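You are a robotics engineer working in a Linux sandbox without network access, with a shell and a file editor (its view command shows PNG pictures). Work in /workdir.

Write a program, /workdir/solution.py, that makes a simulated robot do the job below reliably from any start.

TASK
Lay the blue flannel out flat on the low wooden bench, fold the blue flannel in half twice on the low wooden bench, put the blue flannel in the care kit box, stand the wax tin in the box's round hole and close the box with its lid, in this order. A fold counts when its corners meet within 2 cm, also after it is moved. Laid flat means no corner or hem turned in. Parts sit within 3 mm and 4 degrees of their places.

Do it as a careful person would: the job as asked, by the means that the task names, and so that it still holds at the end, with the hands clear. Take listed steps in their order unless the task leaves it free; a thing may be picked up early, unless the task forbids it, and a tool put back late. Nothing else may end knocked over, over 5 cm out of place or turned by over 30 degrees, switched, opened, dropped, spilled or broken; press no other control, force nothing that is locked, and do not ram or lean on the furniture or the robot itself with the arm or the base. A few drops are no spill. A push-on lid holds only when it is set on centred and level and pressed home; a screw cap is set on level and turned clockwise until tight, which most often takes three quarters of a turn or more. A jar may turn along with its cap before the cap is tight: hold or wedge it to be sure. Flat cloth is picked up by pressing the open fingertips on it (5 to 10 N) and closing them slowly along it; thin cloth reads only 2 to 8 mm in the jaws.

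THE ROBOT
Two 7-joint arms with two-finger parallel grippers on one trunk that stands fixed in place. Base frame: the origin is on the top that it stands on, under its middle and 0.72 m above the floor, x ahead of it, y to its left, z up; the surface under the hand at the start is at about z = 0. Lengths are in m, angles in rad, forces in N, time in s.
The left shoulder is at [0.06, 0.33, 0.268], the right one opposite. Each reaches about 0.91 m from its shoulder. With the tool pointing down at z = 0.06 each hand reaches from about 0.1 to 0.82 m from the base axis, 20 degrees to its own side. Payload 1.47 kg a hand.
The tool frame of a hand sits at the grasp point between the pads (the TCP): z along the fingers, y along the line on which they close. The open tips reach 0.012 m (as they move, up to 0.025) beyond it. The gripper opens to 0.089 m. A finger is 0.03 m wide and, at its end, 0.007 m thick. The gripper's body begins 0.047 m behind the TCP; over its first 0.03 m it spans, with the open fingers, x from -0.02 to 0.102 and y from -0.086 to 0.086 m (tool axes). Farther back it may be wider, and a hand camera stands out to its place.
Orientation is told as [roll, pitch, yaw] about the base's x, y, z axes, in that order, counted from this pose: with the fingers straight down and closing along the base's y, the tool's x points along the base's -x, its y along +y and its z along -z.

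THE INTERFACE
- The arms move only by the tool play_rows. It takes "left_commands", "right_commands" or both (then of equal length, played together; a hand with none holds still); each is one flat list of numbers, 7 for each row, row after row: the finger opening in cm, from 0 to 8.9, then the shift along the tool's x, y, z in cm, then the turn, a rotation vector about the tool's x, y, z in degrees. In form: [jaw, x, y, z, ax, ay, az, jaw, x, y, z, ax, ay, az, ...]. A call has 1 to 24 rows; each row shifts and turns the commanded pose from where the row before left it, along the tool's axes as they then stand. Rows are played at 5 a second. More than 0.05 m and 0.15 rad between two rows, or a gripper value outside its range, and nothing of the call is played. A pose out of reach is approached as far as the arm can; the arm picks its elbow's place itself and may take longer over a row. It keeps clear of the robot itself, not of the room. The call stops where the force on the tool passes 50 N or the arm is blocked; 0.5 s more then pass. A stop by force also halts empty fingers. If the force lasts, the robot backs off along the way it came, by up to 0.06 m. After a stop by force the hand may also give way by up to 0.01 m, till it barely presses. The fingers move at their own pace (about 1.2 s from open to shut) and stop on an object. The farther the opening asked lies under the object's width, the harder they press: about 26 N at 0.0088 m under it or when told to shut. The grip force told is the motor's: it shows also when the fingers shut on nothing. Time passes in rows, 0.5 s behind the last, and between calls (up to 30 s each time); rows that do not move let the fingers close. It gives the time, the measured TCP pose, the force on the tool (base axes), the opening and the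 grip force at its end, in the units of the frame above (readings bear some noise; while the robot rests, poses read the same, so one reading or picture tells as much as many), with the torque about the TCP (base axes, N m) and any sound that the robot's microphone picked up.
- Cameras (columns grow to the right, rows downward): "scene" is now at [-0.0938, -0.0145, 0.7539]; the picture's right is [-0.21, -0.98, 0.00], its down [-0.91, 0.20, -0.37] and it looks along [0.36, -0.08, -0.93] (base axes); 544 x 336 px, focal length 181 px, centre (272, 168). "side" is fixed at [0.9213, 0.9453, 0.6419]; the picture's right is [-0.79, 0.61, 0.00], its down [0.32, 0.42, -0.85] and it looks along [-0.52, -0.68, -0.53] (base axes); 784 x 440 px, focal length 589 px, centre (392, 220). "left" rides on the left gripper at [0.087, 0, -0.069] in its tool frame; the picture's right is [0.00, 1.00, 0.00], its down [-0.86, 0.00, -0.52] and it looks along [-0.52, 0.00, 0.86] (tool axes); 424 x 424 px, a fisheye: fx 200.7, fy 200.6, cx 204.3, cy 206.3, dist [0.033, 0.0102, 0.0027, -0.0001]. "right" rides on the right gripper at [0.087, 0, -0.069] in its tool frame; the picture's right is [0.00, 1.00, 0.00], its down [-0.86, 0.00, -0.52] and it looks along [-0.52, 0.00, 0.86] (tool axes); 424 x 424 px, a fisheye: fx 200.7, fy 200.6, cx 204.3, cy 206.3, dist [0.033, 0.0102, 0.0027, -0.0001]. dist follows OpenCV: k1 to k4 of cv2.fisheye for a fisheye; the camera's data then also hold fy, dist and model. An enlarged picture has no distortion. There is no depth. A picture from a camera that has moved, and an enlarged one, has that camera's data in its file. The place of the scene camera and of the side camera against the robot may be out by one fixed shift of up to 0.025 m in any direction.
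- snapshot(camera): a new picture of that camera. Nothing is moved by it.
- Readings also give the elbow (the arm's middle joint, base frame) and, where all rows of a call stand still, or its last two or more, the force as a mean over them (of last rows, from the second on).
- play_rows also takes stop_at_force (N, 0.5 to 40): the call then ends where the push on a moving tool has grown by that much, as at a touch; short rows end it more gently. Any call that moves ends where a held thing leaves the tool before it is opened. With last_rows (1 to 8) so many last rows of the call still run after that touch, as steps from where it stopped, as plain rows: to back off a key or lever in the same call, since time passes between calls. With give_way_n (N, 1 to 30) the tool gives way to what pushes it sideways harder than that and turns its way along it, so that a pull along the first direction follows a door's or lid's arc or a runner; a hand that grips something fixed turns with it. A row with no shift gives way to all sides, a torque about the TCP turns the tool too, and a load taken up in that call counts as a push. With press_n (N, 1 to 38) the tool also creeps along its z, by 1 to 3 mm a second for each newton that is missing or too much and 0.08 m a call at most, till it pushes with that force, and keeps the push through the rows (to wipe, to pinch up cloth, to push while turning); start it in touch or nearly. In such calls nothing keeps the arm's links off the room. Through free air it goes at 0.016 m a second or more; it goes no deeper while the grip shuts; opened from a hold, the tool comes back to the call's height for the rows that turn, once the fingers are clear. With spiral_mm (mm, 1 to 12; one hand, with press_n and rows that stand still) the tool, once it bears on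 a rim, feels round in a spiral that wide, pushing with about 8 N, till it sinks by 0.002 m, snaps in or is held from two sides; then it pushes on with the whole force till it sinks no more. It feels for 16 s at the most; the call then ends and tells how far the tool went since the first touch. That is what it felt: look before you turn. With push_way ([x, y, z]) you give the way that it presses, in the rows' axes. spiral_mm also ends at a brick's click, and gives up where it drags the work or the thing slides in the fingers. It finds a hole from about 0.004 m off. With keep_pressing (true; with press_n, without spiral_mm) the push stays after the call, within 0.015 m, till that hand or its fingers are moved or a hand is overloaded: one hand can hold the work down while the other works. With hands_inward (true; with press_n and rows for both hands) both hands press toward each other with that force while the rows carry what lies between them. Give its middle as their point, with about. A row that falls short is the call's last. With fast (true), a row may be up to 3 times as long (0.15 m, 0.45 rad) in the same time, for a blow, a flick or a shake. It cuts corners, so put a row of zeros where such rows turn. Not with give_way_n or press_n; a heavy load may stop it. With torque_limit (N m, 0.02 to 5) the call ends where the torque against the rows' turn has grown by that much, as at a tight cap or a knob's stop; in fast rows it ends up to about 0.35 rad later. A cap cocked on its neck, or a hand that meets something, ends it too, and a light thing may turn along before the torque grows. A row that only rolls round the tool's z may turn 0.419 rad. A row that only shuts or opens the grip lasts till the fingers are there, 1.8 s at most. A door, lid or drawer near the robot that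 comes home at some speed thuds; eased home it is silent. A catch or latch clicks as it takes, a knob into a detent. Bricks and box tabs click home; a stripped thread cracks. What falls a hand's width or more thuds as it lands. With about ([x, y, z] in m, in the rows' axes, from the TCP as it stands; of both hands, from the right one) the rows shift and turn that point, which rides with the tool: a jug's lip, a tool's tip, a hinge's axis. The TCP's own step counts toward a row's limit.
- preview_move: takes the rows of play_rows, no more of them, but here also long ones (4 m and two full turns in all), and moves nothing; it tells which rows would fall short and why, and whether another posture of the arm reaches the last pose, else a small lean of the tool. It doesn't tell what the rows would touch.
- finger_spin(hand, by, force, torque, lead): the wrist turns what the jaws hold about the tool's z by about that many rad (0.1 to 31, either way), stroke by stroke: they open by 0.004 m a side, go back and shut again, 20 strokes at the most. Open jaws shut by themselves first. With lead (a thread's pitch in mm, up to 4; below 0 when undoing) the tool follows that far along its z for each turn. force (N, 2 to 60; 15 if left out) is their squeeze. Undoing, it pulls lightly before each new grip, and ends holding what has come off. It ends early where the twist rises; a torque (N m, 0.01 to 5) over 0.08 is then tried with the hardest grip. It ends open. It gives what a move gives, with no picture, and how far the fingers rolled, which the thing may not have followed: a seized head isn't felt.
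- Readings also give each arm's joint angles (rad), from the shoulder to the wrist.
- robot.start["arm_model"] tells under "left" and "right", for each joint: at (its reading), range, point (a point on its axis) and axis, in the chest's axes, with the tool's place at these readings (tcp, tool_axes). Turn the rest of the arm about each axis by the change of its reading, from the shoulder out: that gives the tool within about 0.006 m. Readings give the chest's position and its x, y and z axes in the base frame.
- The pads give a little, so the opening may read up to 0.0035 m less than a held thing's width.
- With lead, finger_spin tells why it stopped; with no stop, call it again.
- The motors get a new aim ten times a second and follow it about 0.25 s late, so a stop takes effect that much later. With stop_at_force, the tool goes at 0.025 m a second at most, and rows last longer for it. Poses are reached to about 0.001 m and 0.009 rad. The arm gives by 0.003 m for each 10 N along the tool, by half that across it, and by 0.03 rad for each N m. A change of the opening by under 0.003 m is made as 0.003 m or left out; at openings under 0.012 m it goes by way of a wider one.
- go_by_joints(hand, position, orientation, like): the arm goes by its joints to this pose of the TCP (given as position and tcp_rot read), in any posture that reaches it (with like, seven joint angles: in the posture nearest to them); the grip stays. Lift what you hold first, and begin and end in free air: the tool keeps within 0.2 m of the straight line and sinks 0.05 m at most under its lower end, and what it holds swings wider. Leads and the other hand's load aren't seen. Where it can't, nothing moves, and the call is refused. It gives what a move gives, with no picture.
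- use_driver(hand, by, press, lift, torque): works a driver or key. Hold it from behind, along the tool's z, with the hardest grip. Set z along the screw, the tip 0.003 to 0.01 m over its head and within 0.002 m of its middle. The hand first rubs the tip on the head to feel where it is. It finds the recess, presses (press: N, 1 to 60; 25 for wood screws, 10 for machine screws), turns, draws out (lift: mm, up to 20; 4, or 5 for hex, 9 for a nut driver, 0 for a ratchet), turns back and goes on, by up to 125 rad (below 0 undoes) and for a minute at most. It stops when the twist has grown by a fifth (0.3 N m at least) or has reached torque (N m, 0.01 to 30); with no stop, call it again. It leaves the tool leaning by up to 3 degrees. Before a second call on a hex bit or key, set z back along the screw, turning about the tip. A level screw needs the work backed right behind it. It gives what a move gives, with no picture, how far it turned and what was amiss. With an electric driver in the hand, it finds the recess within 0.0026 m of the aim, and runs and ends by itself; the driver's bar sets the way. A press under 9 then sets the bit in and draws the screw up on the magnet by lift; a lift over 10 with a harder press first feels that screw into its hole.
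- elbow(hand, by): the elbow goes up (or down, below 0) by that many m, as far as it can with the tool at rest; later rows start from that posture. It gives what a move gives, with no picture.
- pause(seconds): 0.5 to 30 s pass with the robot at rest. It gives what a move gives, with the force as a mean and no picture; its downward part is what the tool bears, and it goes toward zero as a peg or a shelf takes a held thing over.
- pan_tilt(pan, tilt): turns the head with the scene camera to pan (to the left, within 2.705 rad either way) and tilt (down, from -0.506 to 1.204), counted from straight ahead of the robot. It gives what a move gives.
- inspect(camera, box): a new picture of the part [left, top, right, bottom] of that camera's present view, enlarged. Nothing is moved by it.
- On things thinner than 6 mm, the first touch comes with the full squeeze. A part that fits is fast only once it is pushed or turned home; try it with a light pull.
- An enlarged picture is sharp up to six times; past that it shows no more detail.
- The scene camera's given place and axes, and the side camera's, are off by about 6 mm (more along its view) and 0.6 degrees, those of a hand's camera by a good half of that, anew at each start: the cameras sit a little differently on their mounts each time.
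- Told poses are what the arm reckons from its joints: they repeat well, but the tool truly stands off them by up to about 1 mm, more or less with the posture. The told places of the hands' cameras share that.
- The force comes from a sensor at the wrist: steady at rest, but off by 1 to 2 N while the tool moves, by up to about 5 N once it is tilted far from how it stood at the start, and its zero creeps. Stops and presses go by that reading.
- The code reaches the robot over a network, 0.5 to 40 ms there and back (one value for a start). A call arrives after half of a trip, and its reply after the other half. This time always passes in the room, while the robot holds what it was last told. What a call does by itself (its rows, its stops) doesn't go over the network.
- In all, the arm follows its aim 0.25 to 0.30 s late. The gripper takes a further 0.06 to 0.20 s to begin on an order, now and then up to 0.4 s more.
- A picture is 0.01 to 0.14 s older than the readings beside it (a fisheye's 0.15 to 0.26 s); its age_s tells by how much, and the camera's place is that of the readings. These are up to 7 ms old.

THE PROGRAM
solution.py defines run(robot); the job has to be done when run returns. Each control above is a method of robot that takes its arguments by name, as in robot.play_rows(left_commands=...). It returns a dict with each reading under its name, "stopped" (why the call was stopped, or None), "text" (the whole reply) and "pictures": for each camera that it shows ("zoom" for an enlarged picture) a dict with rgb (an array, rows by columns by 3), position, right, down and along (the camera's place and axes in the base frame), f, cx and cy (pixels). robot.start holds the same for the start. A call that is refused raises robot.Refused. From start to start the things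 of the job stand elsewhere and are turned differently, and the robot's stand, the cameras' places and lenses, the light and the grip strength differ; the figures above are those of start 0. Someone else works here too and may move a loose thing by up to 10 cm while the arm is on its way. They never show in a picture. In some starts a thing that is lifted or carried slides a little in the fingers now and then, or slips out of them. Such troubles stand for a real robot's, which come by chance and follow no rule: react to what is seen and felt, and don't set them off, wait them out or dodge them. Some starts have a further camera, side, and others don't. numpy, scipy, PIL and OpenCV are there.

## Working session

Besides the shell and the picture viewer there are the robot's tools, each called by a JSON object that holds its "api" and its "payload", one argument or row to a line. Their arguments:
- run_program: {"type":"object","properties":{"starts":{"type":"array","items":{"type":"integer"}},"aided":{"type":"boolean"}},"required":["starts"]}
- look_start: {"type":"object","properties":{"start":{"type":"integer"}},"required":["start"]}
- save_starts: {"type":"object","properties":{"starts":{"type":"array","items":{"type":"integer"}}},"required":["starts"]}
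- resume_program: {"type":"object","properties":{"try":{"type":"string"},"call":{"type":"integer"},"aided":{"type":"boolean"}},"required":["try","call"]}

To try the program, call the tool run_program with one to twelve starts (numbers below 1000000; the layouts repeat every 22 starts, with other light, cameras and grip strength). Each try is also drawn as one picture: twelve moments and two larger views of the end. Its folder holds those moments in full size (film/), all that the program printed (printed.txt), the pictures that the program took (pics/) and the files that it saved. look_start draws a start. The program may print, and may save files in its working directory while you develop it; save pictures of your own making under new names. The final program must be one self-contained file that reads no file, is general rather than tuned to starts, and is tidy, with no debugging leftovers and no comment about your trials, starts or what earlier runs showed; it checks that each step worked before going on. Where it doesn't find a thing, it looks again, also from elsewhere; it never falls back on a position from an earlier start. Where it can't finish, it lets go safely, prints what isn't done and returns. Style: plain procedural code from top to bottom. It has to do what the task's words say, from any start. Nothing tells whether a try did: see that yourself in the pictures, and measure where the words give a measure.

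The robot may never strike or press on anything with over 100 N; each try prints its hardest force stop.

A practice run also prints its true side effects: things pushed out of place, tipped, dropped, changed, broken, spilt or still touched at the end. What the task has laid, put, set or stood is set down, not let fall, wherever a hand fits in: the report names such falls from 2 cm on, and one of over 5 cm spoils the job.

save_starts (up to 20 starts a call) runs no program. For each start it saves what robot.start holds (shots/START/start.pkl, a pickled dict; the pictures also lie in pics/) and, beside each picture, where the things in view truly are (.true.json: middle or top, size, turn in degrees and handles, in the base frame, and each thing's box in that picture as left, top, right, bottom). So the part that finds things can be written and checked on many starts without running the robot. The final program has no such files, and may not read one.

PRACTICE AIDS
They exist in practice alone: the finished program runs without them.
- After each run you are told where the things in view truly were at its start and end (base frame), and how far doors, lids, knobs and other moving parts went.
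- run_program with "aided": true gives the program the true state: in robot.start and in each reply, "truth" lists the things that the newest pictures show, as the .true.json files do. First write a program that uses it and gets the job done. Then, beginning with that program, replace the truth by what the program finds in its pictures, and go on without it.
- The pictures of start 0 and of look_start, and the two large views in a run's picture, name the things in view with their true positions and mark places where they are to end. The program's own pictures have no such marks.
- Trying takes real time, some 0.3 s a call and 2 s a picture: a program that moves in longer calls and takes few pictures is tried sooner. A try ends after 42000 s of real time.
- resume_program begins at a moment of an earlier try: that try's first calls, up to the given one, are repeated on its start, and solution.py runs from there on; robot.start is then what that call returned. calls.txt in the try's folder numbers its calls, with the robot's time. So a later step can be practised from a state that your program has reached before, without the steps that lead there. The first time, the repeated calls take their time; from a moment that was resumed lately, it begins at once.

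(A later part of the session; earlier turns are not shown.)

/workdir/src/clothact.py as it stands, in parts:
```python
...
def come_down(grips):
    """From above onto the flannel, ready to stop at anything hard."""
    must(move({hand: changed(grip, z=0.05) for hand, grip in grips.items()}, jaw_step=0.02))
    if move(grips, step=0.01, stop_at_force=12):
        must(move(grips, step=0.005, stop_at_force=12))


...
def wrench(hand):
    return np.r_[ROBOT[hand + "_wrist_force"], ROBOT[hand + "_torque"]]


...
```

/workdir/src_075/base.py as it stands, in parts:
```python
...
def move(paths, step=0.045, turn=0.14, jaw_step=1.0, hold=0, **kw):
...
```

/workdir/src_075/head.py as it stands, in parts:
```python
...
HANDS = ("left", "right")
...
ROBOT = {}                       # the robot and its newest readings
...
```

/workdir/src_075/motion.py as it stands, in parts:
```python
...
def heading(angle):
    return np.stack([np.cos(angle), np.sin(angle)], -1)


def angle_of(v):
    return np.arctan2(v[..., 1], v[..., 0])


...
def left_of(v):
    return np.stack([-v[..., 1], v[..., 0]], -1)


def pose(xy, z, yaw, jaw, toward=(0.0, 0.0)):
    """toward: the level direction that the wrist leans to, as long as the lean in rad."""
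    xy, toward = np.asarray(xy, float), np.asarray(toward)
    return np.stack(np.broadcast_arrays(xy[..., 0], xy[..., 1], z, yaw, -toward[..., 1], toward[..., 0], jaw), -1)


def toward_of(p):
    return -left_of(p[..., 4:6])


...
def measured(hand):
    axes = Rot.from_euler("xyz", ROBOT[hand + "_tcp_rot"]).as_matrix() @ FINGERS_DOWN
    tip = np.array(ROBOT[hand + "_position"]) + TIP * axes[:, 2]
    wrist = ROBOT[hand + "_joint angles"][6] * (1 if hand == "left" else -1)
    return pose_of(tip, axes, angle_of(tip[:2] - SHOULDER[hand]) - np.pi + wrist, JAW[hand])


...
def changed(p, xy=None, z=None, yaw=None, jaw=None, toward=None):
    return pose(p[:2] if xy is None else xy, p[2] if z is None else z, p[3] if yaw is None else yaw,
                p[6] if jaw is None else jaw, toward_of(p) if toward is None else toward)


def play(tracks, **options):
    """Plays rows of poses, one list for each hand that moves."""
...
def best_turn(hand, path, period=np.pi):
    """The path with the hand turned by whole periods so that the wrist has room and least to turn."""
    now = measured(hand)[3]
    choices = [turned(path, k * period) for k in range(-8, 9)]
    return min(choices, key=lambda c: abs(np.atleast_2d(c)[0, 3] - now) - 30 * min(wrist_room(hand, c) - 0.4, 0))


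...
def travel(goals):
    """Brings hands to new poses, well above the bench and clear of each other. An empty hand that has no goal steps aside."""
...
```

```bash
cd /workdir; for d in runs/076_start*; do echo == $d; awk '/STAT/{f=1} f' $d/log.txt | grep -A11 "hem [lr] axis" | grep -v "scooped\|  down" | cut -c1-330; done
```

```text
== runs/076_start220
 204s s1 a0.52 [2 6] o0.51 z12: hem l axis6 far-300 l(z-1.6 Fz12.9 Fo-1.7 inner0.66) r(z-2.1 Fz11.0 Fo-0.6 inner0.44) l(z-1.5 Fz11.3 Fo0.6 inner0.57) r(z-2.2 Fz12.0 Fo1.3 inner0.42) l(z-1.5 Fz12.0 Fo1.6 inner0.43) r(z-2.0 Fz11.9 Fo2.6 inner0.25) l9.3/r7.7 
    lifted w3.5/2.6 top37 0(-10 3 z1) 1(-254 -2 z19) 2(-253 4 z22) 3(-9 4 z2) l3.5/r2.6 
    released w24.3/24.3 top31 0(3 0 z1) 1(-43 -1 z20) 2(-7 2 z25) 3(4 1 z2) 
    left w52.8/52.8 top22 0(12 -2 z1) 1(-10 3 z8) 2(5 2 z22) 3(12 0 z2) 
 246s s2 a0.27 [23] o0.27 z22: L156 0(7 -3 z1) 1(-15 2 z8) 2(0 1 z22) 3(8 -0 z2) l10.2 
    lifted w10.2 top54 0(6 -2 z1) 1(-15 2 z8) 2(1 -0 z22) 3(7 0 z2) 
 276s s3 a0.26 [30] o0.26 z27: L156 0(7 -4 z6) 1(-18 8 z14) 2(3 -1 z27) 3(9 -3 z9) 
    pressed w0.0 top26 0(5 -3 z6) 1(-16 7 z13) 2(3 -1 z26) 3(8 -3 z8)
== runs/076_start221
 224s s1 a0.52 [3 4] o0.51 z11: hem l axis21 far-299 l(z-0.9 Fz12.5 Fo-1.5 inner0.63) r(z-2.1 Fz12.5 Fo-1.0 inner0.71) l(z-0.9 Fz10.8 Fo0.0 inner0.45) r(z-1.5 Fz11.2 Fo2.1 inner0.43) l(z-0.8 Fz10.5 Fo0.8 inner0.36) r(z-1.5 Fz12.1 Fo3.3 inner0.14) l9.6/r6.4 
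    lifted w4.0/6.0 top41 0(-8 2 z1) 1(-252 -4 z21) 2(-251 3 z25) 3(-7 5 z3) l4.0/r4.8 
    released w23.6/24.0 top24 0(2 -2 z1) 1(-11 5 z10) 2(-5 4 z24) 3(3 1 z5) 
    left w52.8/52.8 top19 0(6 -0 z1) 1(-1 8 z8) 2(11 9 z10) 3(7 2 z5) 
 264s s2 a0.28 [14] o0.27 z19: L159 0(0 -5 z1) 1(-6 3 z8) 2(5 4 z10) 3(1 -2 z5) l5.2 
    lifted w3.6 top55 0(1 -4 z1) 1(-8 2 z8) 2(5 3 z13) 3(2 -1 z5) 
 293s s3 a0.26 [22] o0.26 z28: L158 0(5 -3 z6) 1(-14 5 z13) 2(3 2 z21) 3(6 -3 z11) 
    pressed w0.0 top28 0(5 -3 z6) 1(-15 5 z13) 2(4 1 z21) 3(6 -3 z11)
== runs/076_start224
 188s s1 a0.52 [2 4] o0.52 z11: hem l axis12 far-300 l(z-1.3 Fz11.0 Fo-0.7 inner0.66) r(z-2.1 Fz12.3 Fo-1.8 inner0.54) l(z-1.3 Fz11.5 Fo0.4 inner0.46) r(z-2.0 Fz11.3 Fo1.2 inner0.39) l(z-1.4 Fz11.1 Fo1.6 inner0.40) r(z-1.9 Fz11.6 Fo2.7 inner0.18) l6.4/r6.7 
    lifted w4.8/6.4 top36 0(-1 1 z1) 1(-254 -3 z16) 2(-254 2 z22) 3(-0 0 z3) l4.8/r6.4 
    released w24.0/24.3 top22 0(-1 1 z1) 1(-34 2 z22) 2(-19 4 z21) 3(-0 1 z3) 
    left w53.1/53.1 top19 0(1 2 z1) 1(-19 4 z16) 2(-10 7 z14) 3(2 2 z3) 
 230s s2 a0.27 [25] o0.27 z19: L158 0(7 -2 z1) 1(-13 1 z16) 2(-3 3 z14) 3(8 -2 z3) l4.8 
    lifted w4.8 top50 0(10 0 z1) 1(-15 -2 z16) 2(-5 1 z13) 3(11 1 z3) 
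 259s s3 a0.27 [35] o0.27 z29: L164 0(14 0 z6) 1(-17 -1 z22) 2(-11 1 z19) 3(13 -1 z10) 
    pressed w0.0 top29 0(15 0 z6) 1(-16 -1 z21) 2(-11 1 z19) 3(13 -0 z9)
== runs/076_start225
 222s s1 a0.51 [2 6] o0.51 z12: hem l axis8 far-299 l(z-1.3 Fz12.4 Fo-1.6 inner0.63) r(z-2.2 Fz11.3 Fo-1.6 inner0.45) l(z-1.2 Fz11.7 Fo-0.3 inner0.57) r(z-2.1 Fz11.8 Fo0.3 inner0.42) l(z-1.0 Fz11.3 Fo0.2 inner0.53) r(z-2.1 Fz11.7 Fo1.5 inner0.36) l8.8/r4.8 
    lifted w4.0/4.8 top42 0(-10 3 z1) 1(-252 -9 z22) 2(-253 3 z27) 3(-9 2 z3) l4.0/r4.8 
    released w23.7/23.7 top20 0(-5 2 z1) 1(-7 -2 z7) 2(5 4 z13) 3(-3 2 z3) 
    left w52.4/52.8 top18 0(-2 2 z1) 1(5 -0 z9) 2(10 5 z9) 3(0 2 z3) 
 263s s2 a0.27 [14] o0.27 z18: L158 0(-5 -0 z1) 1(1 -2 z9) 2(7 2 z9) 3(-3 0 z3) l10.4 
    lifted w4.0 top57 0(-3 1 z1) 1(-2 -4 z10) 2(7 2 z12) 3(-2 2 z3) 
 292s s3 a0.26 [16] o0.26 z26: L153 0(4 0 z6) 1(-10 0 z14) 2(3 -0 z21) 3(3 -0 z8) 
    pressed w0.0 top26 0(3 -0 z6) 1(-10 0 z13) 2(3 -0 z20) 3(3 -0 z8)
== runs/076_start229
 220s s1 a0.52 [3 5] o0.51 z11: hem l axis15 far-300 l(z-0.9 Fz11.5 Fo-1.3 inner0.72) r(z-2.1 Fz11.6 Fo-0.8 inner0.56) l(z-1.0 Fz11.3 Fo0.5 inner0.52) r(z-1.8 Fz11.1 Fo2.4 inner0.24) l(z-0.8 Fz10.5 Fo1.7 inner0.41) r(z-1.9 Fz11.8 Fo2.6 inner0.19) l4.4/r6.5 
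    lifted w4.4/6.1 top41 0(-7 5 z1) 1(-256 -10 z16) 2(-256 2 z24) 3(-4 5 z3) l4.4/r6.1 
    released w24.3/23.9 top21 0(-3 3 z1) 1(-7 -5 z15) 2(-3 5 z20) 3(-1 5 z4) 
    left w53.2/52.8 top17 0(1 4 z1) 1(3 1 z15) 2(9 6 z9) 3(3 5 z5) 
 261s s2 a0.27 [14] o0.27 z17: L158 0(-3 -0 z1) 1(-1 -3 z15) 2(5 2 z9) 3(-0 1 z5) l10.4 
    lifted w3.6 top56 0(-2 1 z1) 1(-4 -5 z16) 2(5 1 z14) 3(1 3 z5) 
 288s s3 a0.26 [19] o0.26 z27: L155 0(2 1 z6) 1(-9 -2 z21) 2(3 -0 z21) 3(3 1 z10) 
    pressed w0.0 top27 0(2 1 z6) 1(-9 -1 z19) 2(4 -1 z20) 3(3 1 z10)
== runs/076_start231
 218s s1 a0.52 [2 5] o0.51 z12: hem l axis14 far-301 l(z-1.0 Fz11.8 Fo-0.5 inner0.62) r(z-2.2 Fz12.1 Fo-1.4 inner0.67) l(z-0.8 Fz10.6 Fo1.0 inner0.52) r(z-1.9 Fz11.3 Fo1.9 inner0.32) l(z-0.8 Fz11.2 Fo1.7 inner0.39) r(z-1.9 Fz12.2 Fo2.6 inner0.16) l9.2/r4.9 
    lifted w4.1/4.3 top36 0(-8 3 z1) 1(-256 -11 z11) 2(-255 3 z17) 3(-7 3 z3) l4.1/r4.3 
    released w24.0/23.5 top22 0(2 -1 z1) 1(-17 -4 z22) 2(4 4 z16) 3(3 0 z3) 
    left w53.2/54.0 top17 0(15 -5 z1) 1(7 -10 z9) 2(20 0 z9) 3(17 -4 z3) 
 260s s2 a0.27 [17] o0.27 z17: L156 0(0 -0 z1) 1(-8 -5 z9) 2(5 5 z9) 3(2 1 z3) l3.5 
    lifted w3.2 top58 0(1 -0 z1) 1(-9 -6 z12) 2(6 4 z10) 3(2 1 z3) 
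 289s s3 a0.26 [25] o0.26 z28: L154 0(3 1 z6) 1(-14 -3 z24) 2(6 2 z17) 3(4 0 z8) 
    pressed w0.0 top27 0(2 -0 z6) 1(-11 1 z20) 2(6 1 z14) 3(3 -1 z8)
== runs/076_start233
 219s s1 a0.52 [2 5] o0.51 z12: hem l axis15 far-301 l(z-2.0 Fz13.2 Fo-1.4 inner0.66) r(z-1.9 Fz12.9 Fo-1.7 inner0.56) l(z-1.6 Fz11.3 Fo0.5 inner0.58) r(z-1.3 Fz10.6 Fo2.5 inner0.36) l(z-1.8 Fz12.1 Fo1.6 inner0.43) r(z-1.5 Fz11.6 Fo3.0 inner0.20) l9.5/r5.3 
    lifted w3.8/4.9 top40 0(-13 3 z1) 1(-253 -9 z23) 2(-254 2 z24) 3(-10 5 z2) l3.8/r4.9 
    released w24.5/24.1 top21 0(-10 3 z1) 1(-8 1 z10) 2(1 3 z18) 3(-8 5 z2) 
    left w53.2/52.5 top19 0(-9 3 z1) 1(2 2 z8) 2(8 5 z8) 3(-7 6 z3) 
 261s s2 a0.27 [18] o0.27 z19: L158 0(-8 -1 z1) 1(4 -2 z8) 2(9 1 z8) 3(-5 2 z3) l6.3 
    lifted w3.5 top59 0(-5 -1 z1) 1(1 -2 z9) 2(7 1 z9) 3(-3 2 z3) 
 292s s3 a0.26 [15] o0.25 z26: L153 0(2 1 z6) 1(-7 -1 z16) 2(2 -1 z21) 3(2 1 z8) 
    pressed w0.0 top26 0(1 0 z6) 1(-7 -1 z14) 2(4 -0 z19) 3(2 1 z8)
== runs/076_start234
 195s s1 a0.52 [2 5] o0.51 z10: hem l axis14 far-299 l(z-1.6 Fz12.0 Fo-1.0 inner0.65) r(z-2.4 Fz11.6 Fo-1.2 inner0.60) l(z-1.4 Fz12.6 Fo0.5 inner0.61) r(z-2.0 Fz11.5 Fo1.6 inner0.39) l(z-1.6 Fz12.1 Fo1.4 inner0.43) r(z-1.8 Fz11.7 Fo3.1 inner0.26) l4.8/r6.3 
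    lifted w4.8/4.8 top39 0(-7 3 z1) 1(-257 -10 z15) 2(-254 2 z24) 3(-6 3 z3) l4.8/r4.8 
    released w23.7/23.7 top22 0(-5 1 z1) 1(-10 -1 z20) 2(-7 5 z21) 3(-2 2 z2) 
    left w53.1/52.8 top15 0(-2 2 z1) 1(-3 4 z15) 2(2 7 z12) 3(-0 3 z2) 
 238s s2 a0.27 [14] o0.27 z15: L156 0(-1 -2 z1) 1(-2 -0 z15) 2(3 3 z12) 3(0 -1 z2) l11.1 
    lifted w3.6 top58 0(0 1 z1) 1(-7 -4 z17) 2(4 2 z16) 3(2 2 z2) 
 266s s3 a0.26 [22] o0.26 z26: L154 0(3 2 z6) 1(-10 -2 z23) 2(3 -0 z23) 3(4 1 z9) 
    pressed w0.0 top26 0(3 2 z6) 1(-11 -2 z20) 2(4 -0 z22) 3(4 0 z8)
== runs/076_start237
 289s s1 a0.52 [4 5] o0.51 z13: hem l axis16 far-301 l(z-1.4 Fz13.1 Fo-1.4 inner0.60) r(z-2.0 Fz12.4 Fo-1.6 inner0.63) l(z-0.9 Fz11.6 Fo0.3 inner0.52) r(z-1.8 Fz10.7 Fo2.0 inner0.36) l(z-0.9 Fz12.2 Fo0.5 inner0.48) r(z-1.9 Fz11.7 Fo2.6 inner0.36) l3.9/r6.3 
    lifted w3.9/6.3 top38 0(-10 2 z1) 1(-254 -8 z21) 2(-256 1 z22) 3(-6 3 z3) l3.9/r6.3 
    released w24.0/24.3 top23 0(-8 2 z1) 1(-37 -2 z20) 2(-16 1 z23) 3(-4 3 z2) 
    left w53.1/53.1 top19 0(-5 1 z1) 1(-15 -1 z17) 2(-4 2 z16) 3(-1 3 z2) 
 331s s2 a0.27 [21] o0.27 z19: L155 0(2 -0 z1) 1(-9 -2 z17) 2(2 1 z16) 3(5 2 z2) l3.6 
    lifted w3.3 top57 0(3 0 z1) 1(-10 -2 z18) 2(2 -0 z17) 3(6 2 z2) 
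 361s s3 a0.26 [35] o0.26 z26: L156 0(9 -2 z6) 1(-19 4 z26) 2(2 -1 z25) 3(8 -1 z9) 
    pressed w0.0 top25 0(9 -3 z6) 1(-18 5 z22) 2(2 -1 z25) 3(7 -1 z8)
== runs/076_start238
 222s s1 a0.52 [3 6] o0.51 z14: hem l axis14 far-301 l(z-1.4 Fz12.8 Fo-0.9 inner0.67) r(z-2.0 Fz12.7 Fo-1.6 inner0.69) l(z-1.3 Fz11.7 Fo1.4 inner0.56) r(z-1.5 Fz10.9 Fo2.8 inner0.37) l(z-1.4 Fz12.4 Fo1.9 inner0.45) r(z-1.5 Fz11.9 Fo3.1 inner0.23) l7.6/r6.8 
    lifted w3.6/4.4 top39 0(-11 4 z1) 1(-267 -6 z8) 2(-254 3 z24) 3(-9 5 z3) l3.6/r4.4 
    released w24.4/24.4 top22 0(-7 3 z1) 1(-9 -0 z16) 2(-3 1 z22) 3(-5 5 z2) 
    left w52.8/54.0 top19 0(-6 3 z1) 1(-2 1 z12) 2(4 4 z14) 3(-3 5 z2) 
 262s s2 a0.27 [17] o0.27 z19: L159 0(-4 0 z1) 1(-0 -2 z12) 2(6 0 z14) 3(-1 2 z2) l10.0 
    lifted w9.6 top50 0(-3 1 z1) 1(-2 -4 z11) 2(6 -1 z15) 3(-1 3 z2) 
 290s sNone a0.26 [20] o0.26 z27: L166 0(2 -1 z6) 1(-12 2 z13) 2(6 -1 z22) 3(3 0 z8) !! the flannel doesn't lie neatly
== runs/076_start239
 175s s1 a0.52 [2 5] o0.52 z10: hem l axis13 far-299 l(z-1.6 Fz12.6 Fo-1.7 inner0.74) r(z-2.1 Fz12.5 Fo-1.6 inner0.63) l(z-1.5 Fz11.9 Fo-0.6 inner0.67) r(z-2.0 Fz11.3 Fo2.1 inner0.47) l(z-1.0 Fz10.5 Fo0.8 inner0.40) r(z-1.8 Fz11.3 Fo3.1 inner0.30) l6.4/r6.4 
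    lifted w6.1/6.1 top33 0(-10 6 z1) 1(-266 -3 z2) 2(-256 4 z17) 3(-10 6 z3) l6.1/r6.1 
    released w24.0/24.0 top33 0(-8 5 z1) 1(-41 1 z32) 2(3 3 z13) 3(-8 5 z3) 
    left w52.8/54.1 top20 0(-7 7 z1) 1(-4 4 z10) 2(6 3 z9) 3(-7 7 z3) 
 217s s2 a0.27 [16] o0.27 z20: L157 0(-4 1 z1) 1(-1 -1 z10) 2(9 -2 z9) 3(-4 1 z3) l3.8 
    lifted w3.2 top57 0(-4 2 z1) 1(-1 -2 z11) 2(9 -2 z9) 3(-4 2 z3) 
 246s s3 a0.26 [16] o0.26 z27: L155 0(0 4 z6) 1(-7 0 z18) 2(6 -5 z18) 3(1 1 z9) 
    pressed w0.0 top27 0(-0 3 z6) 1(-7 0 z17) 2(7 -4 z16) 3(1 1 z8)
== runs/076_start241
 186s s1 a0.52 [3 5] o0.52 z11: hem l axis12 far-299 l(z-2.0 Fz12.1 Fo-1.4 inner0.58) r(z-2.3 Fz11.4 Fo-1.2 inner0.63) l(z-1.6 Fz11.1 Fo1.2 inner0.45) r(z-2.2 Fz12.0 Fo1.1 inner0.61) l(z-1.9 Fz11.7 Fo1.4 inner0.31) r(z-2.1 Fz10.8 Fo3.1 inner0.33) l3.5/r7.2 
    lifted w3.5/6.7 top39 0(-7 3 z1) 1(-261 5 z6) 2(-254 6 z23) 3(-6 2 z5) l3.5/r6.7 
    released w23.5/23.5 top20 0(2 -1 z1) 1(-3 6 z12) 2(3 6 z15) 3(2 -2 z5) 
    left w53.1/53.1 top15 0(4 1 z1) 1(3 9 z9) 2(9 8 z9) 3(5 0 z4) 
 230s s2 a0.28 [12] o0.27 z15: L161 0(-1 -4 z1) 1(-2 4 z9) 2(3 4 z9) 3(-0 -4 z4) l7.2 
    lifted w4.3 top52 0(-1 -3 z1) 1(-2 3 z9) 2(3 3 z9) 3(0 -3 z4) 
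 257s s3 a0.26 [15] o0.26 z23: L157 0(2 -2 z6) 1(-8 5 z14) 2(3 2 z16) 3(2 -5 z10) 
    pressed w0.0 top23 0(2 -1 z6) 1(-9 4 z12) 2(4 1 z15) 3(2 -4 z9)
```

```bash
cd /workdir && ls runs/076_start220 | head -20; grep -n "press_n" runs/076_start220/calls.txt | tail -12 | cut -c1-400
```

```text
calls.txt
events.pkl
film
film.png
log.txt
moves.txt
pics
printed.txt
solution.py
```

```bash
cd /workdir && awk '$3>200 || 1' runs/076_start220/calls.txt | sed -n 138,160p | cut -c1-300; grep -n "^21[0-9]\|^22[0-9]" runs/076_start220/moves.txt | cut -c1-260
```

```text
138 204.5 s inspect
139 206.7 s go_by_joints
140 211.2 s go_by_joints
141 212.3 s play_rows
142 214.6 s play_rows
143 216.1 s play_rows
144 217.3 s play_rows
145 218.4 s play_rows
146 222.3 s play_rows
147 224.2 s play_rows
148 224.3 s inspect
149 224.3 s inspect
150 224.3 s inspect
151 226.7 s play_rows
152 229.7 s play_rows
153 229.7 s inspect
154 231.0 s play_rows
155 232.4 s play_rows
156 232.4 s inspect
157 233.7 s play_rows
158 235.7 s play_rows
159 238.7 s play_rows
160 240.6 s play_rows
104:211.2 go_by_joints l [ 0.512  0.102  0.1   -1.455] [ 0.49  0.28 -0.04  1.98  0.05  0.93  2.11] 0.0883 0.1 r [ 0.528 -0.031  0.101 -4.602] [ 0.58  0.43 -0.03  1.76  0.04  1.    1.99] 0.0358 0.1
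105:212.3 play_rows l [ 0.511  0.103  0.05  -1.463] [ 0.49  0.36 -0.04  2.04  0.06  0.79  2.09] 0.0496 0.0 r [ 0.528 -0.031  0.049 -4.602] [ 0.58  0.51 -0.02  1.8   0.05  0.88  1.99] 0.0499 0.1
106:214.6 play_rows l [ 0.511  0.103  0.007 -1.463] [ 0.49  0.45 -0.03  2.05  0.08  0.69  2.08] 0.0496 0.1 r [ 0.528 -0.031  0.008 -4.597] [ 0.58  0.59 -0.02  1.81  0.05  0.8   1.98] 0.0499 0.0
107:216.1 play_rows l [ 0.514  0.103 -0.002 -1.45 ] [ 0.49  0.48 -0.04  2.03  0.08  0.69  2.09] 0.0512 3.4 r [ 0.531 -0.031 -0.002 -4.6  ] [ 0.58  0.61 -0.02  1.82  0.06  0.76  1.98] 0.0515 2.5
108:217.3 play_rows l [ 0.513  0.102 -0.001 -1.457] [ 0.49  0.47 -0.04  2.05  0.07  0.66  2.09] 0.0509 1.8 r [ 0.53  -0.031 -0.002 -4.602] [ 0.58  0.6  -0.03  1.82  0.05  0.76  1.98] 0.0512 2.6
109:218.4 play_rows l [ 0.513  0.102 -0.001 -1.459] [ 0.49  0.47 -0.04  2.05  0.07  0.67  2.09] 0.0509 2.5 r [ 0.529 -0.031 -0.002 -4.604] [ 0.59  0.6  -0.03  1.83  0.05  0.75  1.99] 0.0512 2.3
110:222.3 play_rows l [ 0.491  0.1    0.002 -1.459] [ 0.47  0.46 -0.01  2.04  0.12  0.76  2.05] 0.0093 23.6 r [ 0.505 -0.032  0.002 -4.595] [ 0.57  0.59 -0.    1.81  0.08  0.87  1.96] 0.0077 21.8
111:224.2 play_rows l [ 0.483  0.101  0.016 -1.461] [ 0.52  0.34 -0.03  2.2   0.07  0.6   2.11] 0.0035 9.3 r [ 0.499 -0.036  0.016 -4.602] [ 0.6   0.47 -0.02  2.    0.07  0.68  1.99] 0.0026 6.3
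112:226.7 play_rows l [ 0.358  0.087  0.1   -1.459] [ 0.62 -0.14  0.05  2.52  0.04  0.74  2.33] 0.0035 9.3 r [ 0.373 -0.045  0.099 -4.594] [ 0.7  -0.01  0.03  2.39  0.03  0.75  2.16] 0.0026 6.1
113:229.7 play_rows l [ 0.282  0.079  0.018 -1.457] [ 0.69 -0.07  0.16  2.77  0.07  0.4   2.47] 0.0032 28.0 r [ 0.296 -0.052  0.016 -4.602] [0.75 0.03 0.1  2.66 0.04 0.43 2.28] 0.0026 6.2
```

```bash
cd /workdir && for d in runs/076_start*; do echo == $d; awk '/STAT/{f=1} f' $d/log.txt | grep -A4 "hem [lr] axis" | tail -4 | cut -c1-130; done; cat seq.py | head -30
```

```text
== runs/076_start220
    lifted w3.5/2.6 top37 0(-10 3 z1) 1(-254 -2 z19) 2(-253 4 z22) 3(-9 4 z2) l3.5/r2.6 
    down w3.2/2.6 top40 0(3 0 z1) 1(-51 -4 z21) 2(-51 4 z24) 3(4 1 z3) 
    released w24.3/24.3 top31 0(3 0 z1) 1(-43 -1 z20) 2(-7 2 z25) 3(4 1 z2) 
    left w52.8/52.8 top22 0(12 -2 z1) 1(-10 3 z8) 2(5 2 z22) 3(12 0 z2) 
== runs/076_start221
    lifted w4.0/6.0 top41 0(-8 2 z1) 1(-252 -4 z21) 2(-251 3 z25) 3(-7 5 z3) l4.0/r4.8 
    down w3.6/4.8 top42 0(1 -1 z1) 1(-51 -0 z22) 2(-51 6 z27) 3(3 1 z4) 
    released w23.6/24.0 top24 0(2 -2 z1) 1(-11 5 z10) 2(-5 4 z24) 3(3 1 z5) 
    left w52.8/52.8 top19 0(6 -0 z1) 1(-1 8 z8) 2(11 9 z10) 3(7 2 z5) 
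== runs/076_start224
    lifted w4.8/6.4 top36 0(-1 1 z1) 1(-254 -3 z16) 2(-254 2 z22) 3(-0 0 z3) l4.8/r6.4 
    down w4.8/6.4 top34 0(-0 1 z1) 1(-52 -1 z14) 2(-51 5 z20) 3(-0 0 z3) 
    released w24.0/24.3 top22 0(-1 1 z1) 1(-34 2 z22) 2(-19 4 z21) 3(-0 1 z3) 
    left w53.1/53.1 top19 0(1 2 z1) 1(-19 4 z16) 2(-10 7 z14) 3(2 2 z3) 
== runs/076_start225
    lifted w4.0/4.8 top42 0(-10 3 z1) 1(-252 -9 z22) 2(-253 3 z27) 3(-9 2 z3) l4.0/r4.8 
    down w3.6/4.8 top42 0(-5 2 z1) 1(-50 -8 z22) 2(-50 4 z27) 3(-3 2 z3) 
    released w23.7/23.7 top20 0(-5 2 z1) 1(-7 -2 z7) 2(5 4 z13) 3(-3 2 z3) 
    left w52.4/52.8 top18 0(-2 2 z1) 1(5 -0 z9) 2(10 5 z9) 3(0 2 z3) 
== runs/076_start229
    lifted w4.4/6.1 top41 0(-7 5 z1) 1(-256 -10 z16) 2(-256 2 z24) 3(-4 5 z3) l4.4/r6.1 
    down w4.4/6.1 top39 0(-3 3 z1) 1(-52 -7 z15) 2(-52 6 z23) 3(-0 4 z3) 
    released w24.3/23.9 top21 0(-3 3 z1) 1(-7 -5 z15) 2(-3 5 z20) 3(-1 5 z4) 
    left w53.2/52.8 top17 0(1 4 z1) 1(3 1 z15) 2(9 6 z9) 3(3 5 z5) 
== runs/076_start231
    lifted w4.1/4.3 top36 0(-8 3 z1) 1(-256 -11 z11) 2(-255 3 z17) 3(-7 3 z3) l4.1/r4.3 
    down w4.1/4.3 top35 0(2 0 z1) 1(-53 -11 z12) 2(-52 1 z18) 3(3 -1 z3) 
    released w24.0/23.5 top22 0(2 -1 z1) 1(-17 -4 z22) 2(4 4 z16) 3(3 0 z3) 
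    left w53.2/54.0 top17 0(15 -5 z1) 1(7 -10 z9) 2(20 0 z9) 3(17 -4 z3) 
== runs/076_start233
    lifted w3.8/4.9 top40 0(-13 3 z1) 1(-253 -9 z23) 2(-254 2 z24) 3(-10 5 z2) l3.8/r4.9 
    down w4.6/4.9 top41 0(-9 2 z1) 1(-52 -5 z24) 2(-51 5 z25) 3(-7 3 z2) 
    released w24.5/24.1 top21 0(-10 3 z1) 1(-8 1 z10) 2(1 3 z18) 3(-8 5 z2) 
    left w53.2/52.5 top19 0(-9 3 z1) 1(2 2 z8) 2(8 5 z8) 3(-7 6 z3) 
== runs/076_start234
    lifted w4.8/4.8 top39 0(-7 3 z1) 1(-257 -10 z15) 2(-254 2 z24) 3(-6 3 z3) l4.8/r4.8 
    down w4.8/4.8 top38 0(-5 1 z1) 1(-53 -8 z14) 2(-50 4 z23) 3(-3 2 z3) 
    released w23.7/23.7 top22 0(-5 1 z1) 1(-10 -1 z20) 2(-7 5 z21) 3(-2 2 z2) 
    left w53.1/52.8 top15 0(-2 2 z1) 1(-3 4 z15) 2(2 7 z12) 3(-0 3 z2) 
== runs/076_start237
    lifted w3.9/6.3 top38 0(-10 2 z1) 1(-254 -8 z21) 2(-256 1 z22) 3(-6 3 z3) l3.9/r6.3 
    down w3.9/6.3 top36 0(-8 2 z1) 1(-50 -6 z19) 2(-51 4 z20) 3(-5 2 z3) 
    released w24.0/24.3 top23 0(-8 2 z1) 1(-37 -2 z20) 2(-16 1 z23) 3(-4 3 z2) 
    left w53.1/53.1 top19 0(-5 1 z1) 1(-15 -1 z17) 2(-4 2 z16) 3(-1 3 z2) 
== runs/076_start238
    lifted w3.6/4.4 top39 0(-11 4 z1) 1(-267 -6 z8) 2(-254 3 z24) 3(-9 5 z3) l3.6/r4.4 
    down w3.6/4.4 top40 0(-7 3 z1) 1(-64 -6 z10) 2(-50 3 z24) 3(-5 4 z3) 
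    released w24.4/24.4 top22 0(-7 3 z1) 1(-9 -0 z16) 2(-3 1 z22) 3(-5 5 z2) 
    left w52.8/54.0 top19 0(-6 3 z1) 1(-2 1 z12) 2(4 4 z14) 3(-3 5 z2) 
== runs/076_start239
    lifted w6.1/6.1 top33 0(-10 6 z1) 1(-266 -3 z2) 2(-256 4 z17) 3(-10 6 z3) l6.1/r6.1 
    down w6.1/6.1 top34 0(-8 5 z1) 1(-65 -3 z8) 2(-51 3 z16) 3(-8 5 z3) 
    released w24.0/24.0 top33 0(-8 5 z1) 1(-41 1 z32) 2(3 3 z13) 3(-8 5 z3) 
    left w52.8/54.1 top20 0(-7 7 z1) 1(-4 4 z10) 2(6 3 z9) 3(-7 7 z3) 
== runs/076_start241
    lifted w3.5/6.7 top39 0(-7 3 z1) 1(-261 5 z6) 2(-254 6 z23) 3(-6 2 z5) l3.5/r6.7 
    down w3.5/6.7 top39 0(2 -1 z1) 1(-60 7 z7) 2(-50 7 z23) 3(3 -3 z6) 
    released w23.5/23.5 top20 0(2 -1 z1) 1(-3 6 z12) 2(3 6 z15) 3(2 -2 z5) 
    left w53.1/53.1 top15 0(4 1 z1) 1(3 9 z9) 2(9 8 z9) 3(5 0 z4) 
"""seq.py rundir t0 t1 tagregex cols height : montage of pictures in a time window"""
exec(open('/workdir/dev.py').read())
import re
ims=[]
for spec in sys.argv[4:]:
    d,t0,t1=spec.split(':'); d='runs/'+d.replace('_','_start')
    for e in events(d):
        if float(t0)<=e['clock']<=float(t1) and re.fullmatch(sys.argv[1],e['tag']):
            im=cv2.imread(e['file']); im=(255*(im/255.)**0.55).astype(np.uint8) if e['tag']=='gathered' else im; H=int(sys.argv[3])
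            if e['camera']=='side' and im.shape[1]>im.shape[0]*1.4: c=(im.shape[1]-int(im.shape[0]*1.4))//2; im=im[:,c:im.shape[1]-c]
            im=cv2.resize(im,(int(im.shape[1]*H/im.shape[0]),H),interpolation=cv2.INTER_AREA); ims.append(label(im,'%s %.0f %s'%(d[14:],e['clock'],e['tag'])))
n=int(sys.argv[2]); rows=[np.hstack(ims[k:k+n]) for k in range(0,len(ims),n)]; W=max(r.shape[1] for r in rows)
cv2.imwrite('/tmp/a.png',np.vstack([np.pad(r,((0,0),(0,W-r.shape[1]),(0,0))) for r in rows])); print(len(ims))
```

```bash
cd /workdir && python3 seq.py "flap.*" 7 270 076_220:200:245 076_231:215:260 076_241:183:230 && for s in 075_start205 075_start218 075_start211 076_start231 076_start241 076_start221; do echo $s; t=$(awk '/STAT/{f=1} f' runs/$s/log.txt | grep "hem [lr] axis" | awk '{print $1+0}'); awk -v t=$t '$1>t+8 && $1<t+32' runs/$s/moves.txt | sed 's/\] \[[^]]*\]/]/g' | cut -c1-200; done
```

```text
21
075_start205
229.9 play_rows l [ 0.517  0.136  0.008 -1.375] 0.0499 0.1 r [ 0.543  0.004  0.008 -4.51 ] 0.0496 0.1
231.5 play_rows l [ 0.519  0.136 -0.002 -1.365] 0.0513 3.2 r [ 0.544  0.004 -0.002 -4.511] 0.0513 3.4
235.0 play_rows l [ 0.498  0.129  0.002 -1.37 ] 0.0041 7.9 r [ 0.523  0.001  0.001 -4.512] 0.0049 27.7
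236.1 pause l [ 0.498  0.129  0.002 -1.37 ] 0.0041 7.3 r [ 0.523  0.001  0.001 -4.512] 0.0049 27.6
237.2 pause l [ 0.498  0.129  0.002 -1.37 ] 0.0041 7.5 r [ 0.523  0.001  0.001 -4.512] 0.0049 28.3
239.2 play_rows l [ 0.489  0.131  0.017 -1.369] 0.0041 7.4 r [ 0.514 -0.003  0.016 -4.506] 0.0049 28.0
242.4 play_rows l [ 0.364  0.105  0.098 -1.365] 0.0041 8.0 r [ 0.389 -0.027  0.1   -4.513] 0.0049 27.4
244.8 play_rows l [ 0.286  0.088  0.016 -1.374] 0.0041 6.7 r [ 0.311 -0.043  0.017 -4.512] 0.0049 27.7
246.2 play_rows l [ 0.282  0.087  0.016 -1.374] 0.0241 0.1 r [ 0.307 -0.044  0.016 -4.512] 0.0235 0.1
247.4 play_rows l [ 0.282  0.087  0.045 -1.374] 0.0241 0.0 r [ 0.307 -0.044  0.045 -4.511] 0.0235 0.0
248.7 play_rows l [ 0.294  0.089  0.05  -1.361] 0.0128 0.1 r [ 0.318 -0.041  0.05  -4.51 ] 0.0128 0.2
250.8 play_rows l [ 0.293  0.089  0.012 -1.37 ] 0.0128 0.1 r [ 0.318 -0.042  0.012 -4.511] 0.0128 0.0
075_start218
236.8 play_rows l [ 0.463  0.168  0.008 -1.33 ] 0.05 0.1 r [ 0.494  0.036  0.008 -4.473] 0.05 0.1
238.4 play_rows l [ 0.464  0.169 -0.001 -1.328] 0.0513 3.2 r [ 0.496  0.037 -0.002 -4.475] 0.0513 3.0
241.8 play_rows l [ 0.443  0.161  0.002 -1.333] 0.0041 9.1 r [ 0.474  0.033  0.001 -4.469] 0.0059 16.8
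242.9 pause l [ 0.442  0.161  0.002 -1.333] 0.0041 9.3 r [ 0.474  0.033  0.001 -4.469] 0.0059 17.4
244.0 pause l [ 0.442  0.161  0.002 -1.333] 0.0041 9.5 r [ 0.474  0.033  0.001 -4.469] 0.0059 17.7
246.0 play_rows l [ 0.435  0.163  0.019 -1.326] 0.0041 9.4 r [ 0.464  0.029  0.016 -4.466] 0.0059 17.1
248.4 play_rows l [ 0.309  0.131  0.1   -1.333] 0.0041 9.3 r [ 0.343  0.001  0.099 -4.475] 0.0059 16.2
250.8 play_rows l [ 0.234  0.111  0.016 -1.333] 0.0041 9.6 r [ 0.268 -0.017  0.016 -4.473] 0.0059 16.3
252.2 play_rows l [ 0.23   0.109  0.016 -1.325] 0.024 0.0 r [ 0.263 -0.018  0.016 -4.475] 0.024 0.1
253.4 play_rows l [ 0.23   0.109  0.046 -1.325] 0.024 0.1 r [ 0.263 -0.019  0.045 -4.473] 0.024 0.1
254.7 play_rows l [ 0.24   0.112  0.049 -1.333] 0.0132 0.0 r [ 0.274 -0.016  0.05  -4.47 ] 0.0127 0.2
256.8 play_rows l [ 0.24   0.113  0.012 -1.334] 0.0132 0.0 r [ 0.274 -0.016  0.011 -4.469] 0.0127 0.1
075_start211
228.4 play_rows l [ 0.525  0.137  0.007 -1.344] 0.05 0.1 r [ 0.556  0.006  0.007 -4.482] 0.0504 0.1
229.9 play_rows l [ 0.528  0.137 -0.002 -1.34 ] 0.0512 2.6 r [ 0.559  0.007 -0.002 -4.492] 0.052 2.7
233.7 play_rows l [ 0.506  0.131  0.002 -1.348] 0.004 10.2 r [ 0.538  0.002  0.001 -4.484] 0.0064 13.8
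234.8 pause l [ 0.506  0.131  0.002 -1.348] 0.004 9.8 r [ 0.538  0.002  0.001 -4.484] 0.0064 12.9
235.9 pause l [ 0.506  0.131  0.002 -1.348] 0.004 9.6 r [ 0.538  0.002  0.001 -4.484] 0.0064 13.9
237.8 play_rows l [ 0.499  0.132  0.016 -1.341] 0.0036 10.1 r [ 0.526 -0.001  0.015 -4.482] 0.006 12.3
240.2 play_rows l [ 0.372  0.102  0.099 -1.347] 0.0036 9.2 r [ 0.403 -0.029  0.099 -4.489] 0.006 12.9
242.5 play_rows l [ 0.296  0.083  0.016 -1.347] 0.004 9.1 r [ 0.325 -0.046  0.016 -4.487] 0.006 12.6
243.8 play_rows l [ 0.293  0.082  0.016 -1.347] 0.024 0.1 r [ 0.322 -0.047  0.016 -4.489] 0.024 0.0
244.9 play_rows l [ 0.293  0.082  0.045 -1.339] 0.024 0.0 r [ 0.322 -0.047  0.045 -4.489] 0.024 0.1
246.1 play_rows l [ 0.303  0.085  0.05  -1.347] 0.0128 0.0 r [ 0.332 -0.045  0.05  -4.478] 0.0132 0.2
248.2 play_rows l [ 0.303  0.084  0.012 -1.347] 0.0128 0.1 r [ 0.332 -0.045  0.011 -4.487] 0.0132 0.1
076_start231
228.1 play_rows l [ 0.482  0.169  0.009 -1.328] 0.05 0.1 r [ 0.513  0.037  0.008 -4.471] 0.05 0.0
229.7 play_rows l [ 0.484  0.169 -0.001 -1.325] 0.0513 2.9 r [ 0.518  0.038 -0.002 -4.474] 0.0516 2.7
230.8 play_rows l [ 0.484  0.169 -0.001 -1.325] 0.0508 2.3 r [ 0.516  0.038 -0.002 -4.478] 0.0513 2.5
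232.0 play_rows l [ 0.483  0.169 -0.001 -1.332] 0.0508 1.8 r [ 0.516  0.038 -0.002 -4.473] 0.0516 3.4
235.4 play_rows l [ 0.46   0.162  0.003 -1.335] 0.0092 27.2 r [ 0.492  0.033  0.001 -4.47 ] 0.0049 27.8
237.4 play_rows l [ 0.455  0.164  0.017 -1.335] 0.0041 28.3 r [ 0.485  0.031  0.016 -4.461] 0.0043 27.6
239.9 play_rows l [ 0.331  0.134  0.1   -1.328] 0.0041 28.2 r [ 0.362  0.004  0.1   -4.47 ] 0.0043 27.4
242.4 play_rows l [ 0.257  0.116  0.018 -1.327] 0.0041 27.8 r [ 0.285 -0.014  0.016 -4.47 ] 0.0043 27.9
243.8 play_rows l [ 0.251  0.116  0.015 -1.327] 0.024 0.0 r [ 0.281 -0.014  0.016 -4.469] 0.0235 0.0
245.2 play_rows l [ 0.25   0.116  0.045 -1.327] 0.024 0.1 r [ 0.281 -0.014  0.045 -4.469] 0.0235 0.0
246.5 play_rows l [ 0.264  0.118  0.05  -1.328] 0.0132 0.0 r [ 0.292 -0.012  0.05  -4.478] 0.0124 0.0
248.6 play_rows l [ 0.261  0.118  0.012 -1.328] 0.0132 0.0 r [ 0.291 -0.012  0.012 -4.47 ] 0.0124 0.2
076_start241
196.1 play_rows l [ 0.526  0.136  0.008 -1.358] 0.0499 0.1 r [ 0.552  0.005  0.007 -4.494] 0.0505 0.0
197.7 play_rows l [ 0.527  0.136 -0.002 -1.354] 0.0513 3.1 r [ 0.554  0.005 -0.002 -4.506] 0.0516 3.0
198.8 play_rows l [ 0.526  0.136 -0.002 -1.354] 0.0508 2.4 r [ 0.554  0.005 -0.002 -4.498] 0.0516 2.7
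199.9 play_rows l [ 0.526  0.135 -0.002 -1.353] 0.0508 2.9 r [ 0.554  0.005 -0.002 -4.496] 0.0516 2.4
203.8 play_rows l [ 0.503  0.129  0.001 -1.358] 0.0035 24.6 r [ 0.531  0.002  0.001 -4.491] 0.0072 14.6
204.9 pause l [ 0.503  0.129  0.001 -1.358] 0.0035 28.2 r [ 0.531  0.002  0.001 -4.491] 0.0072 14.2
206.0 pause l [ 0.503  0.129  0.001 -1.358] 0.0035 28.3 r [ 0.531  0.002  0.001 -4.491] 0.0072 14.6
207.9 play_rows l [ 0.499  0.132  0.017 -1.353] 0.0035 28.2 r [ 0.522 -0.     0.015 -4.491] 0.0067 13.8
210.3 play_rows l [ 0.374  0.106  0.1   -1.353] 0.0035 27.8 r [ 0.403 -0.025  0.1   -4.497] 0.0067 14.1
212.7 play_rows l [ 0.299  0.091  0.017 -1.355] 0.0035 27.7 r [ 0.329 -0.04   0.017 -4.498] 0.0067 13.4
214.8 play_rows l [ 0.293  0.09   0.015 -1.355] 0.0235 0.2 r [ 0.324 -0.042  0.015 -4.496] 0.0235 0.1
216.2 play_rows l [ 0.293  0.091  0.044 -1.354] 0.0235 0.0 r [ 0.324 -0.043  0.046 -4.496] 0.0235 0.0
217.5 play_rows l [ 0.306  0.092  0.05  -1.356] 0.0125 0.0 r [ 0.335 -0.038  0.05  -4.497] 0.0128 0.1
076_start221
233.8 play_rows l [ 0.482  0.219  0.008 -1.211] 0.0496 0.1 r [ 0.532  0.097  0.007 -4.351] 0.0504 0.0
235.3 play_rows l [ 0.484  0.22  -0.001 -1.208] 0.0512 2.9 r [ 0.534  0.098 -0.002 -4.351] 0.052 2.7
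236.4 play_rows l [ 0.483  0.22  -0.001 -1.203] 0.0508 2.0 r [ 0.534  0.098 -0.001 -4.351] 0.0516 2.3
237.6 play_rows l [ 0.483  0.22  -0.001 -1.208] 0.0508 1.6 r [ 0.532  0.097 -0.001 -4.351] 0.0516 3.1
240.9 play_rows l [ 0.463  0.21   0.003 -1.212] 0.0096 26.2 r [ 0.513  0.087  0.001 -4.358] 0.0064 16.9
242.9 play_rows l [ 0.454  0.211  0.017 -1.213] 0.004 10.2 r [ 0.503  0.086  0.014 -4.346] 0.006 15.7
245.3 play_rows l [ 0.337  0.168  0.101 -1.211] 0.004 10.6 r [ 0.386  0.043  0.1   -4.344] 0.0048 27.5
248.2 play_rows l [ 0.266  0.142  0.018 -1.208] 0.0036 27.6 r [ 0.314  0.017  0.016 -4.355] 0.0048 27.8
249.6 play_rows l [ 0.259  0.142  0.013 -1.208] 0.0236 0.1 r [ 0.31   0.016  0.016 -4.355] 0.024 0.0
251.0 play_rows l [ 0.259  0.143  0.045 -1.208] 0.0236 0.1 r [ 0.31   0.015  0.045 -4.355] 0.024 0.1
252.2 play_rows l [ 0.272  0.145  0.05  -1.206] 0.0128 0.1 r [ 0.32   0.02   0.051 -4.344] 0.0128 0.1
254.3 play_rows l [ 0.271  0.145  0.012 -1.215] 0.0128 0.0 r [ 0.32   0.019  0.012 -4.353] 0.0128 0.0
```

View /tmp/a.png

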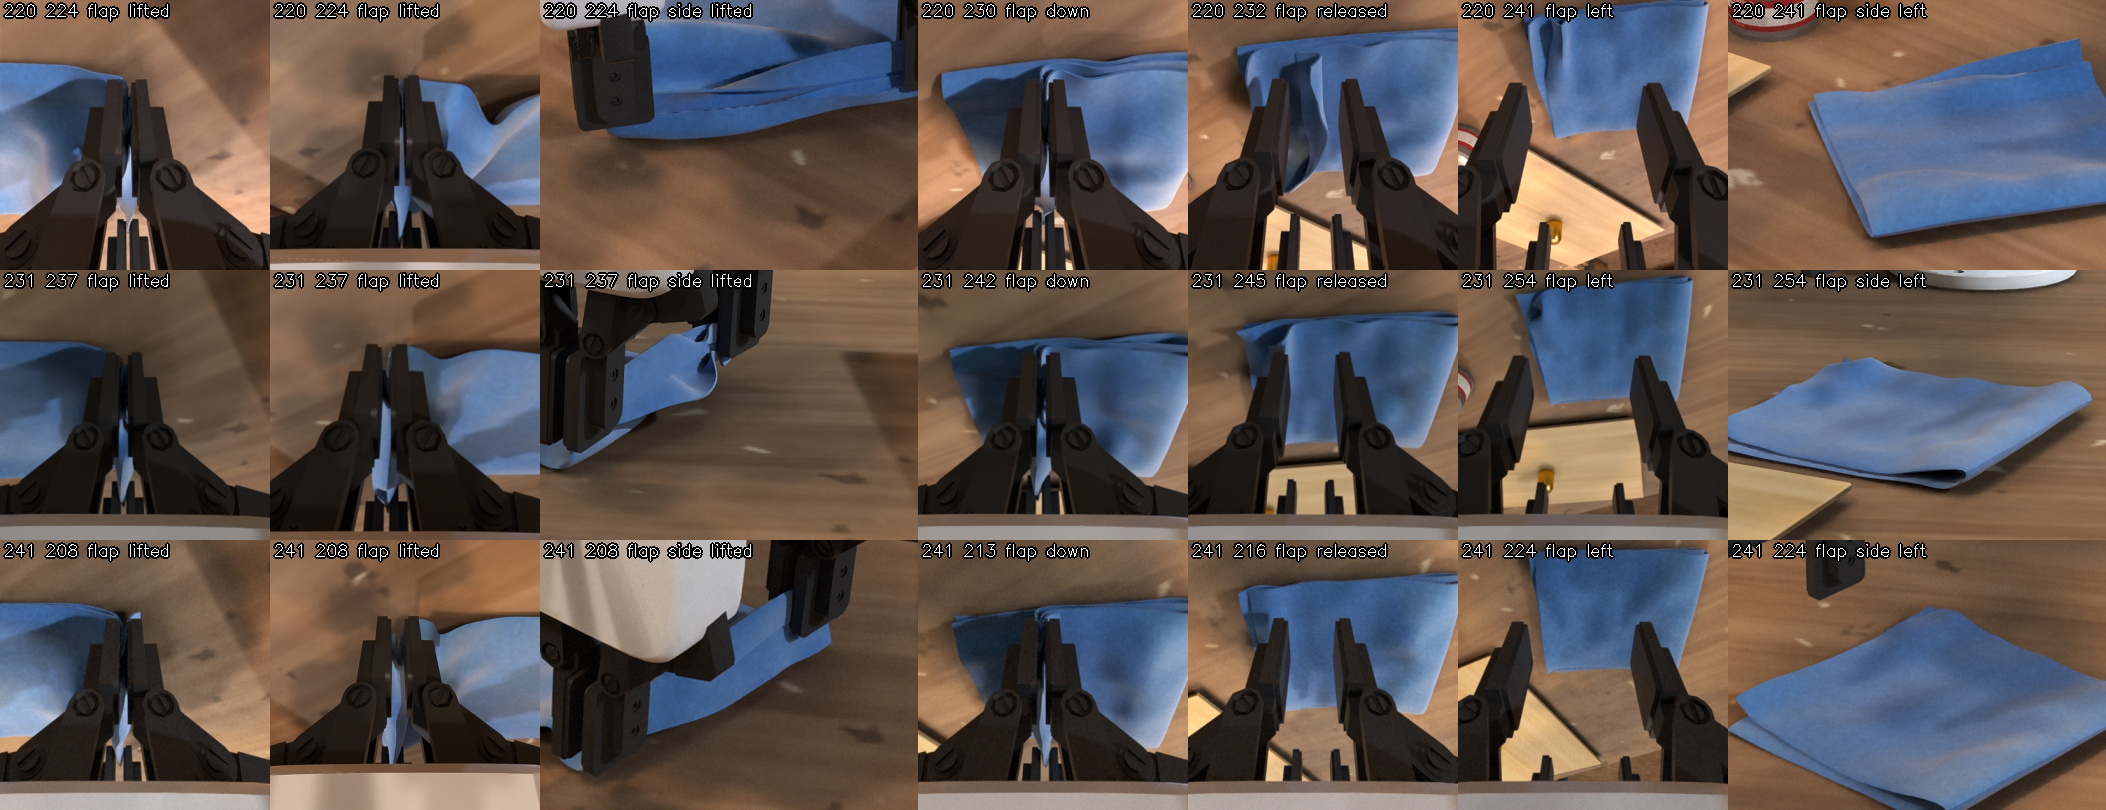

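```bash
cd /workdir && cat > src/e11.py <<'EOF'

def run(robot):
    ROBOT.update(robot.start, robot=robot)
    out = heading(0.24)
    grips = {"left": pose((0.42, 0.25), 0.008, angle_of(-left_of(out)), 0.05), "right": pose((0.5, -0.09), 0.008, angle_of(left_of(out)), 0.05)}
    grips = {h: best_turn(h, g) for h, g in grips.items()}
    travel({h: changed(g, z=0.1) for h, g in grips.items()})
    def tell(tag):
        s = tag.ljust(14)
        for h in HANDS:
            d = wrench(h) - free[h]; p = measured(h)
            s += " | %s x%.2f z%.2f lean%.4f Fz%.1f Fo%.1f tq%.3f sh%.2f" % (h[0], 1000 * (p[:2] - grips[h][:2]) @ out, 1000 * p[2], toward_of(p) @ out, d[2], d[:2] @ out, d[3:5] @ left_of(out), 0.5 + (d[3:5] @ left_of(out) + 0.0245 * d[:2] @ out) / (0.057 * max(d[2], 1)))
        print(s)
    def rel(tag, roll=0.0, shift=0.0):
        play({h: [changed(measured(h), xy=measured(h)[:2] + shift * out, toward=toward_of(measured(h)) + roll * out)] * 3 for h in HANDS}, press_n=12); tell(tag)
    for lean in (0.0, 0.015):
        come_down({h: changed(g, toward=lean * out) for h, g in grips.items()})
        free = {h: wrench(h) for h in HANDS}; tell("free")
        play({h: [changed(g, z=0.003, toward=lean * out)] * 5 for h, g in grips.items()}, press_n=12); tell("pressed")
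        if lean == 0:
            rel("noop"); rel("noop"); rel("roll-.005", -0.005); rel("roll-.005", -0.005); rel("roll+.01", 0.01); rel("roll+.01", 0.01); rel("roll-.01", -0.01); rel("in 2mm", 0, -0.002); rel("noop"); rel("out 2mm", 0, 0.002)
        else:
            for k in range(3):
                play({h: [changed(g, z=measured(h)[2], toward=lean * out)] * 3 for h, g in grips.items()}, press_n=12); tell("abs")
        move({h: changed(g, z=0.05) for h, g in grips.items()}, step=0.02); tell("up")
EOF
python3 build.py e11
```

```text
(no output)
```

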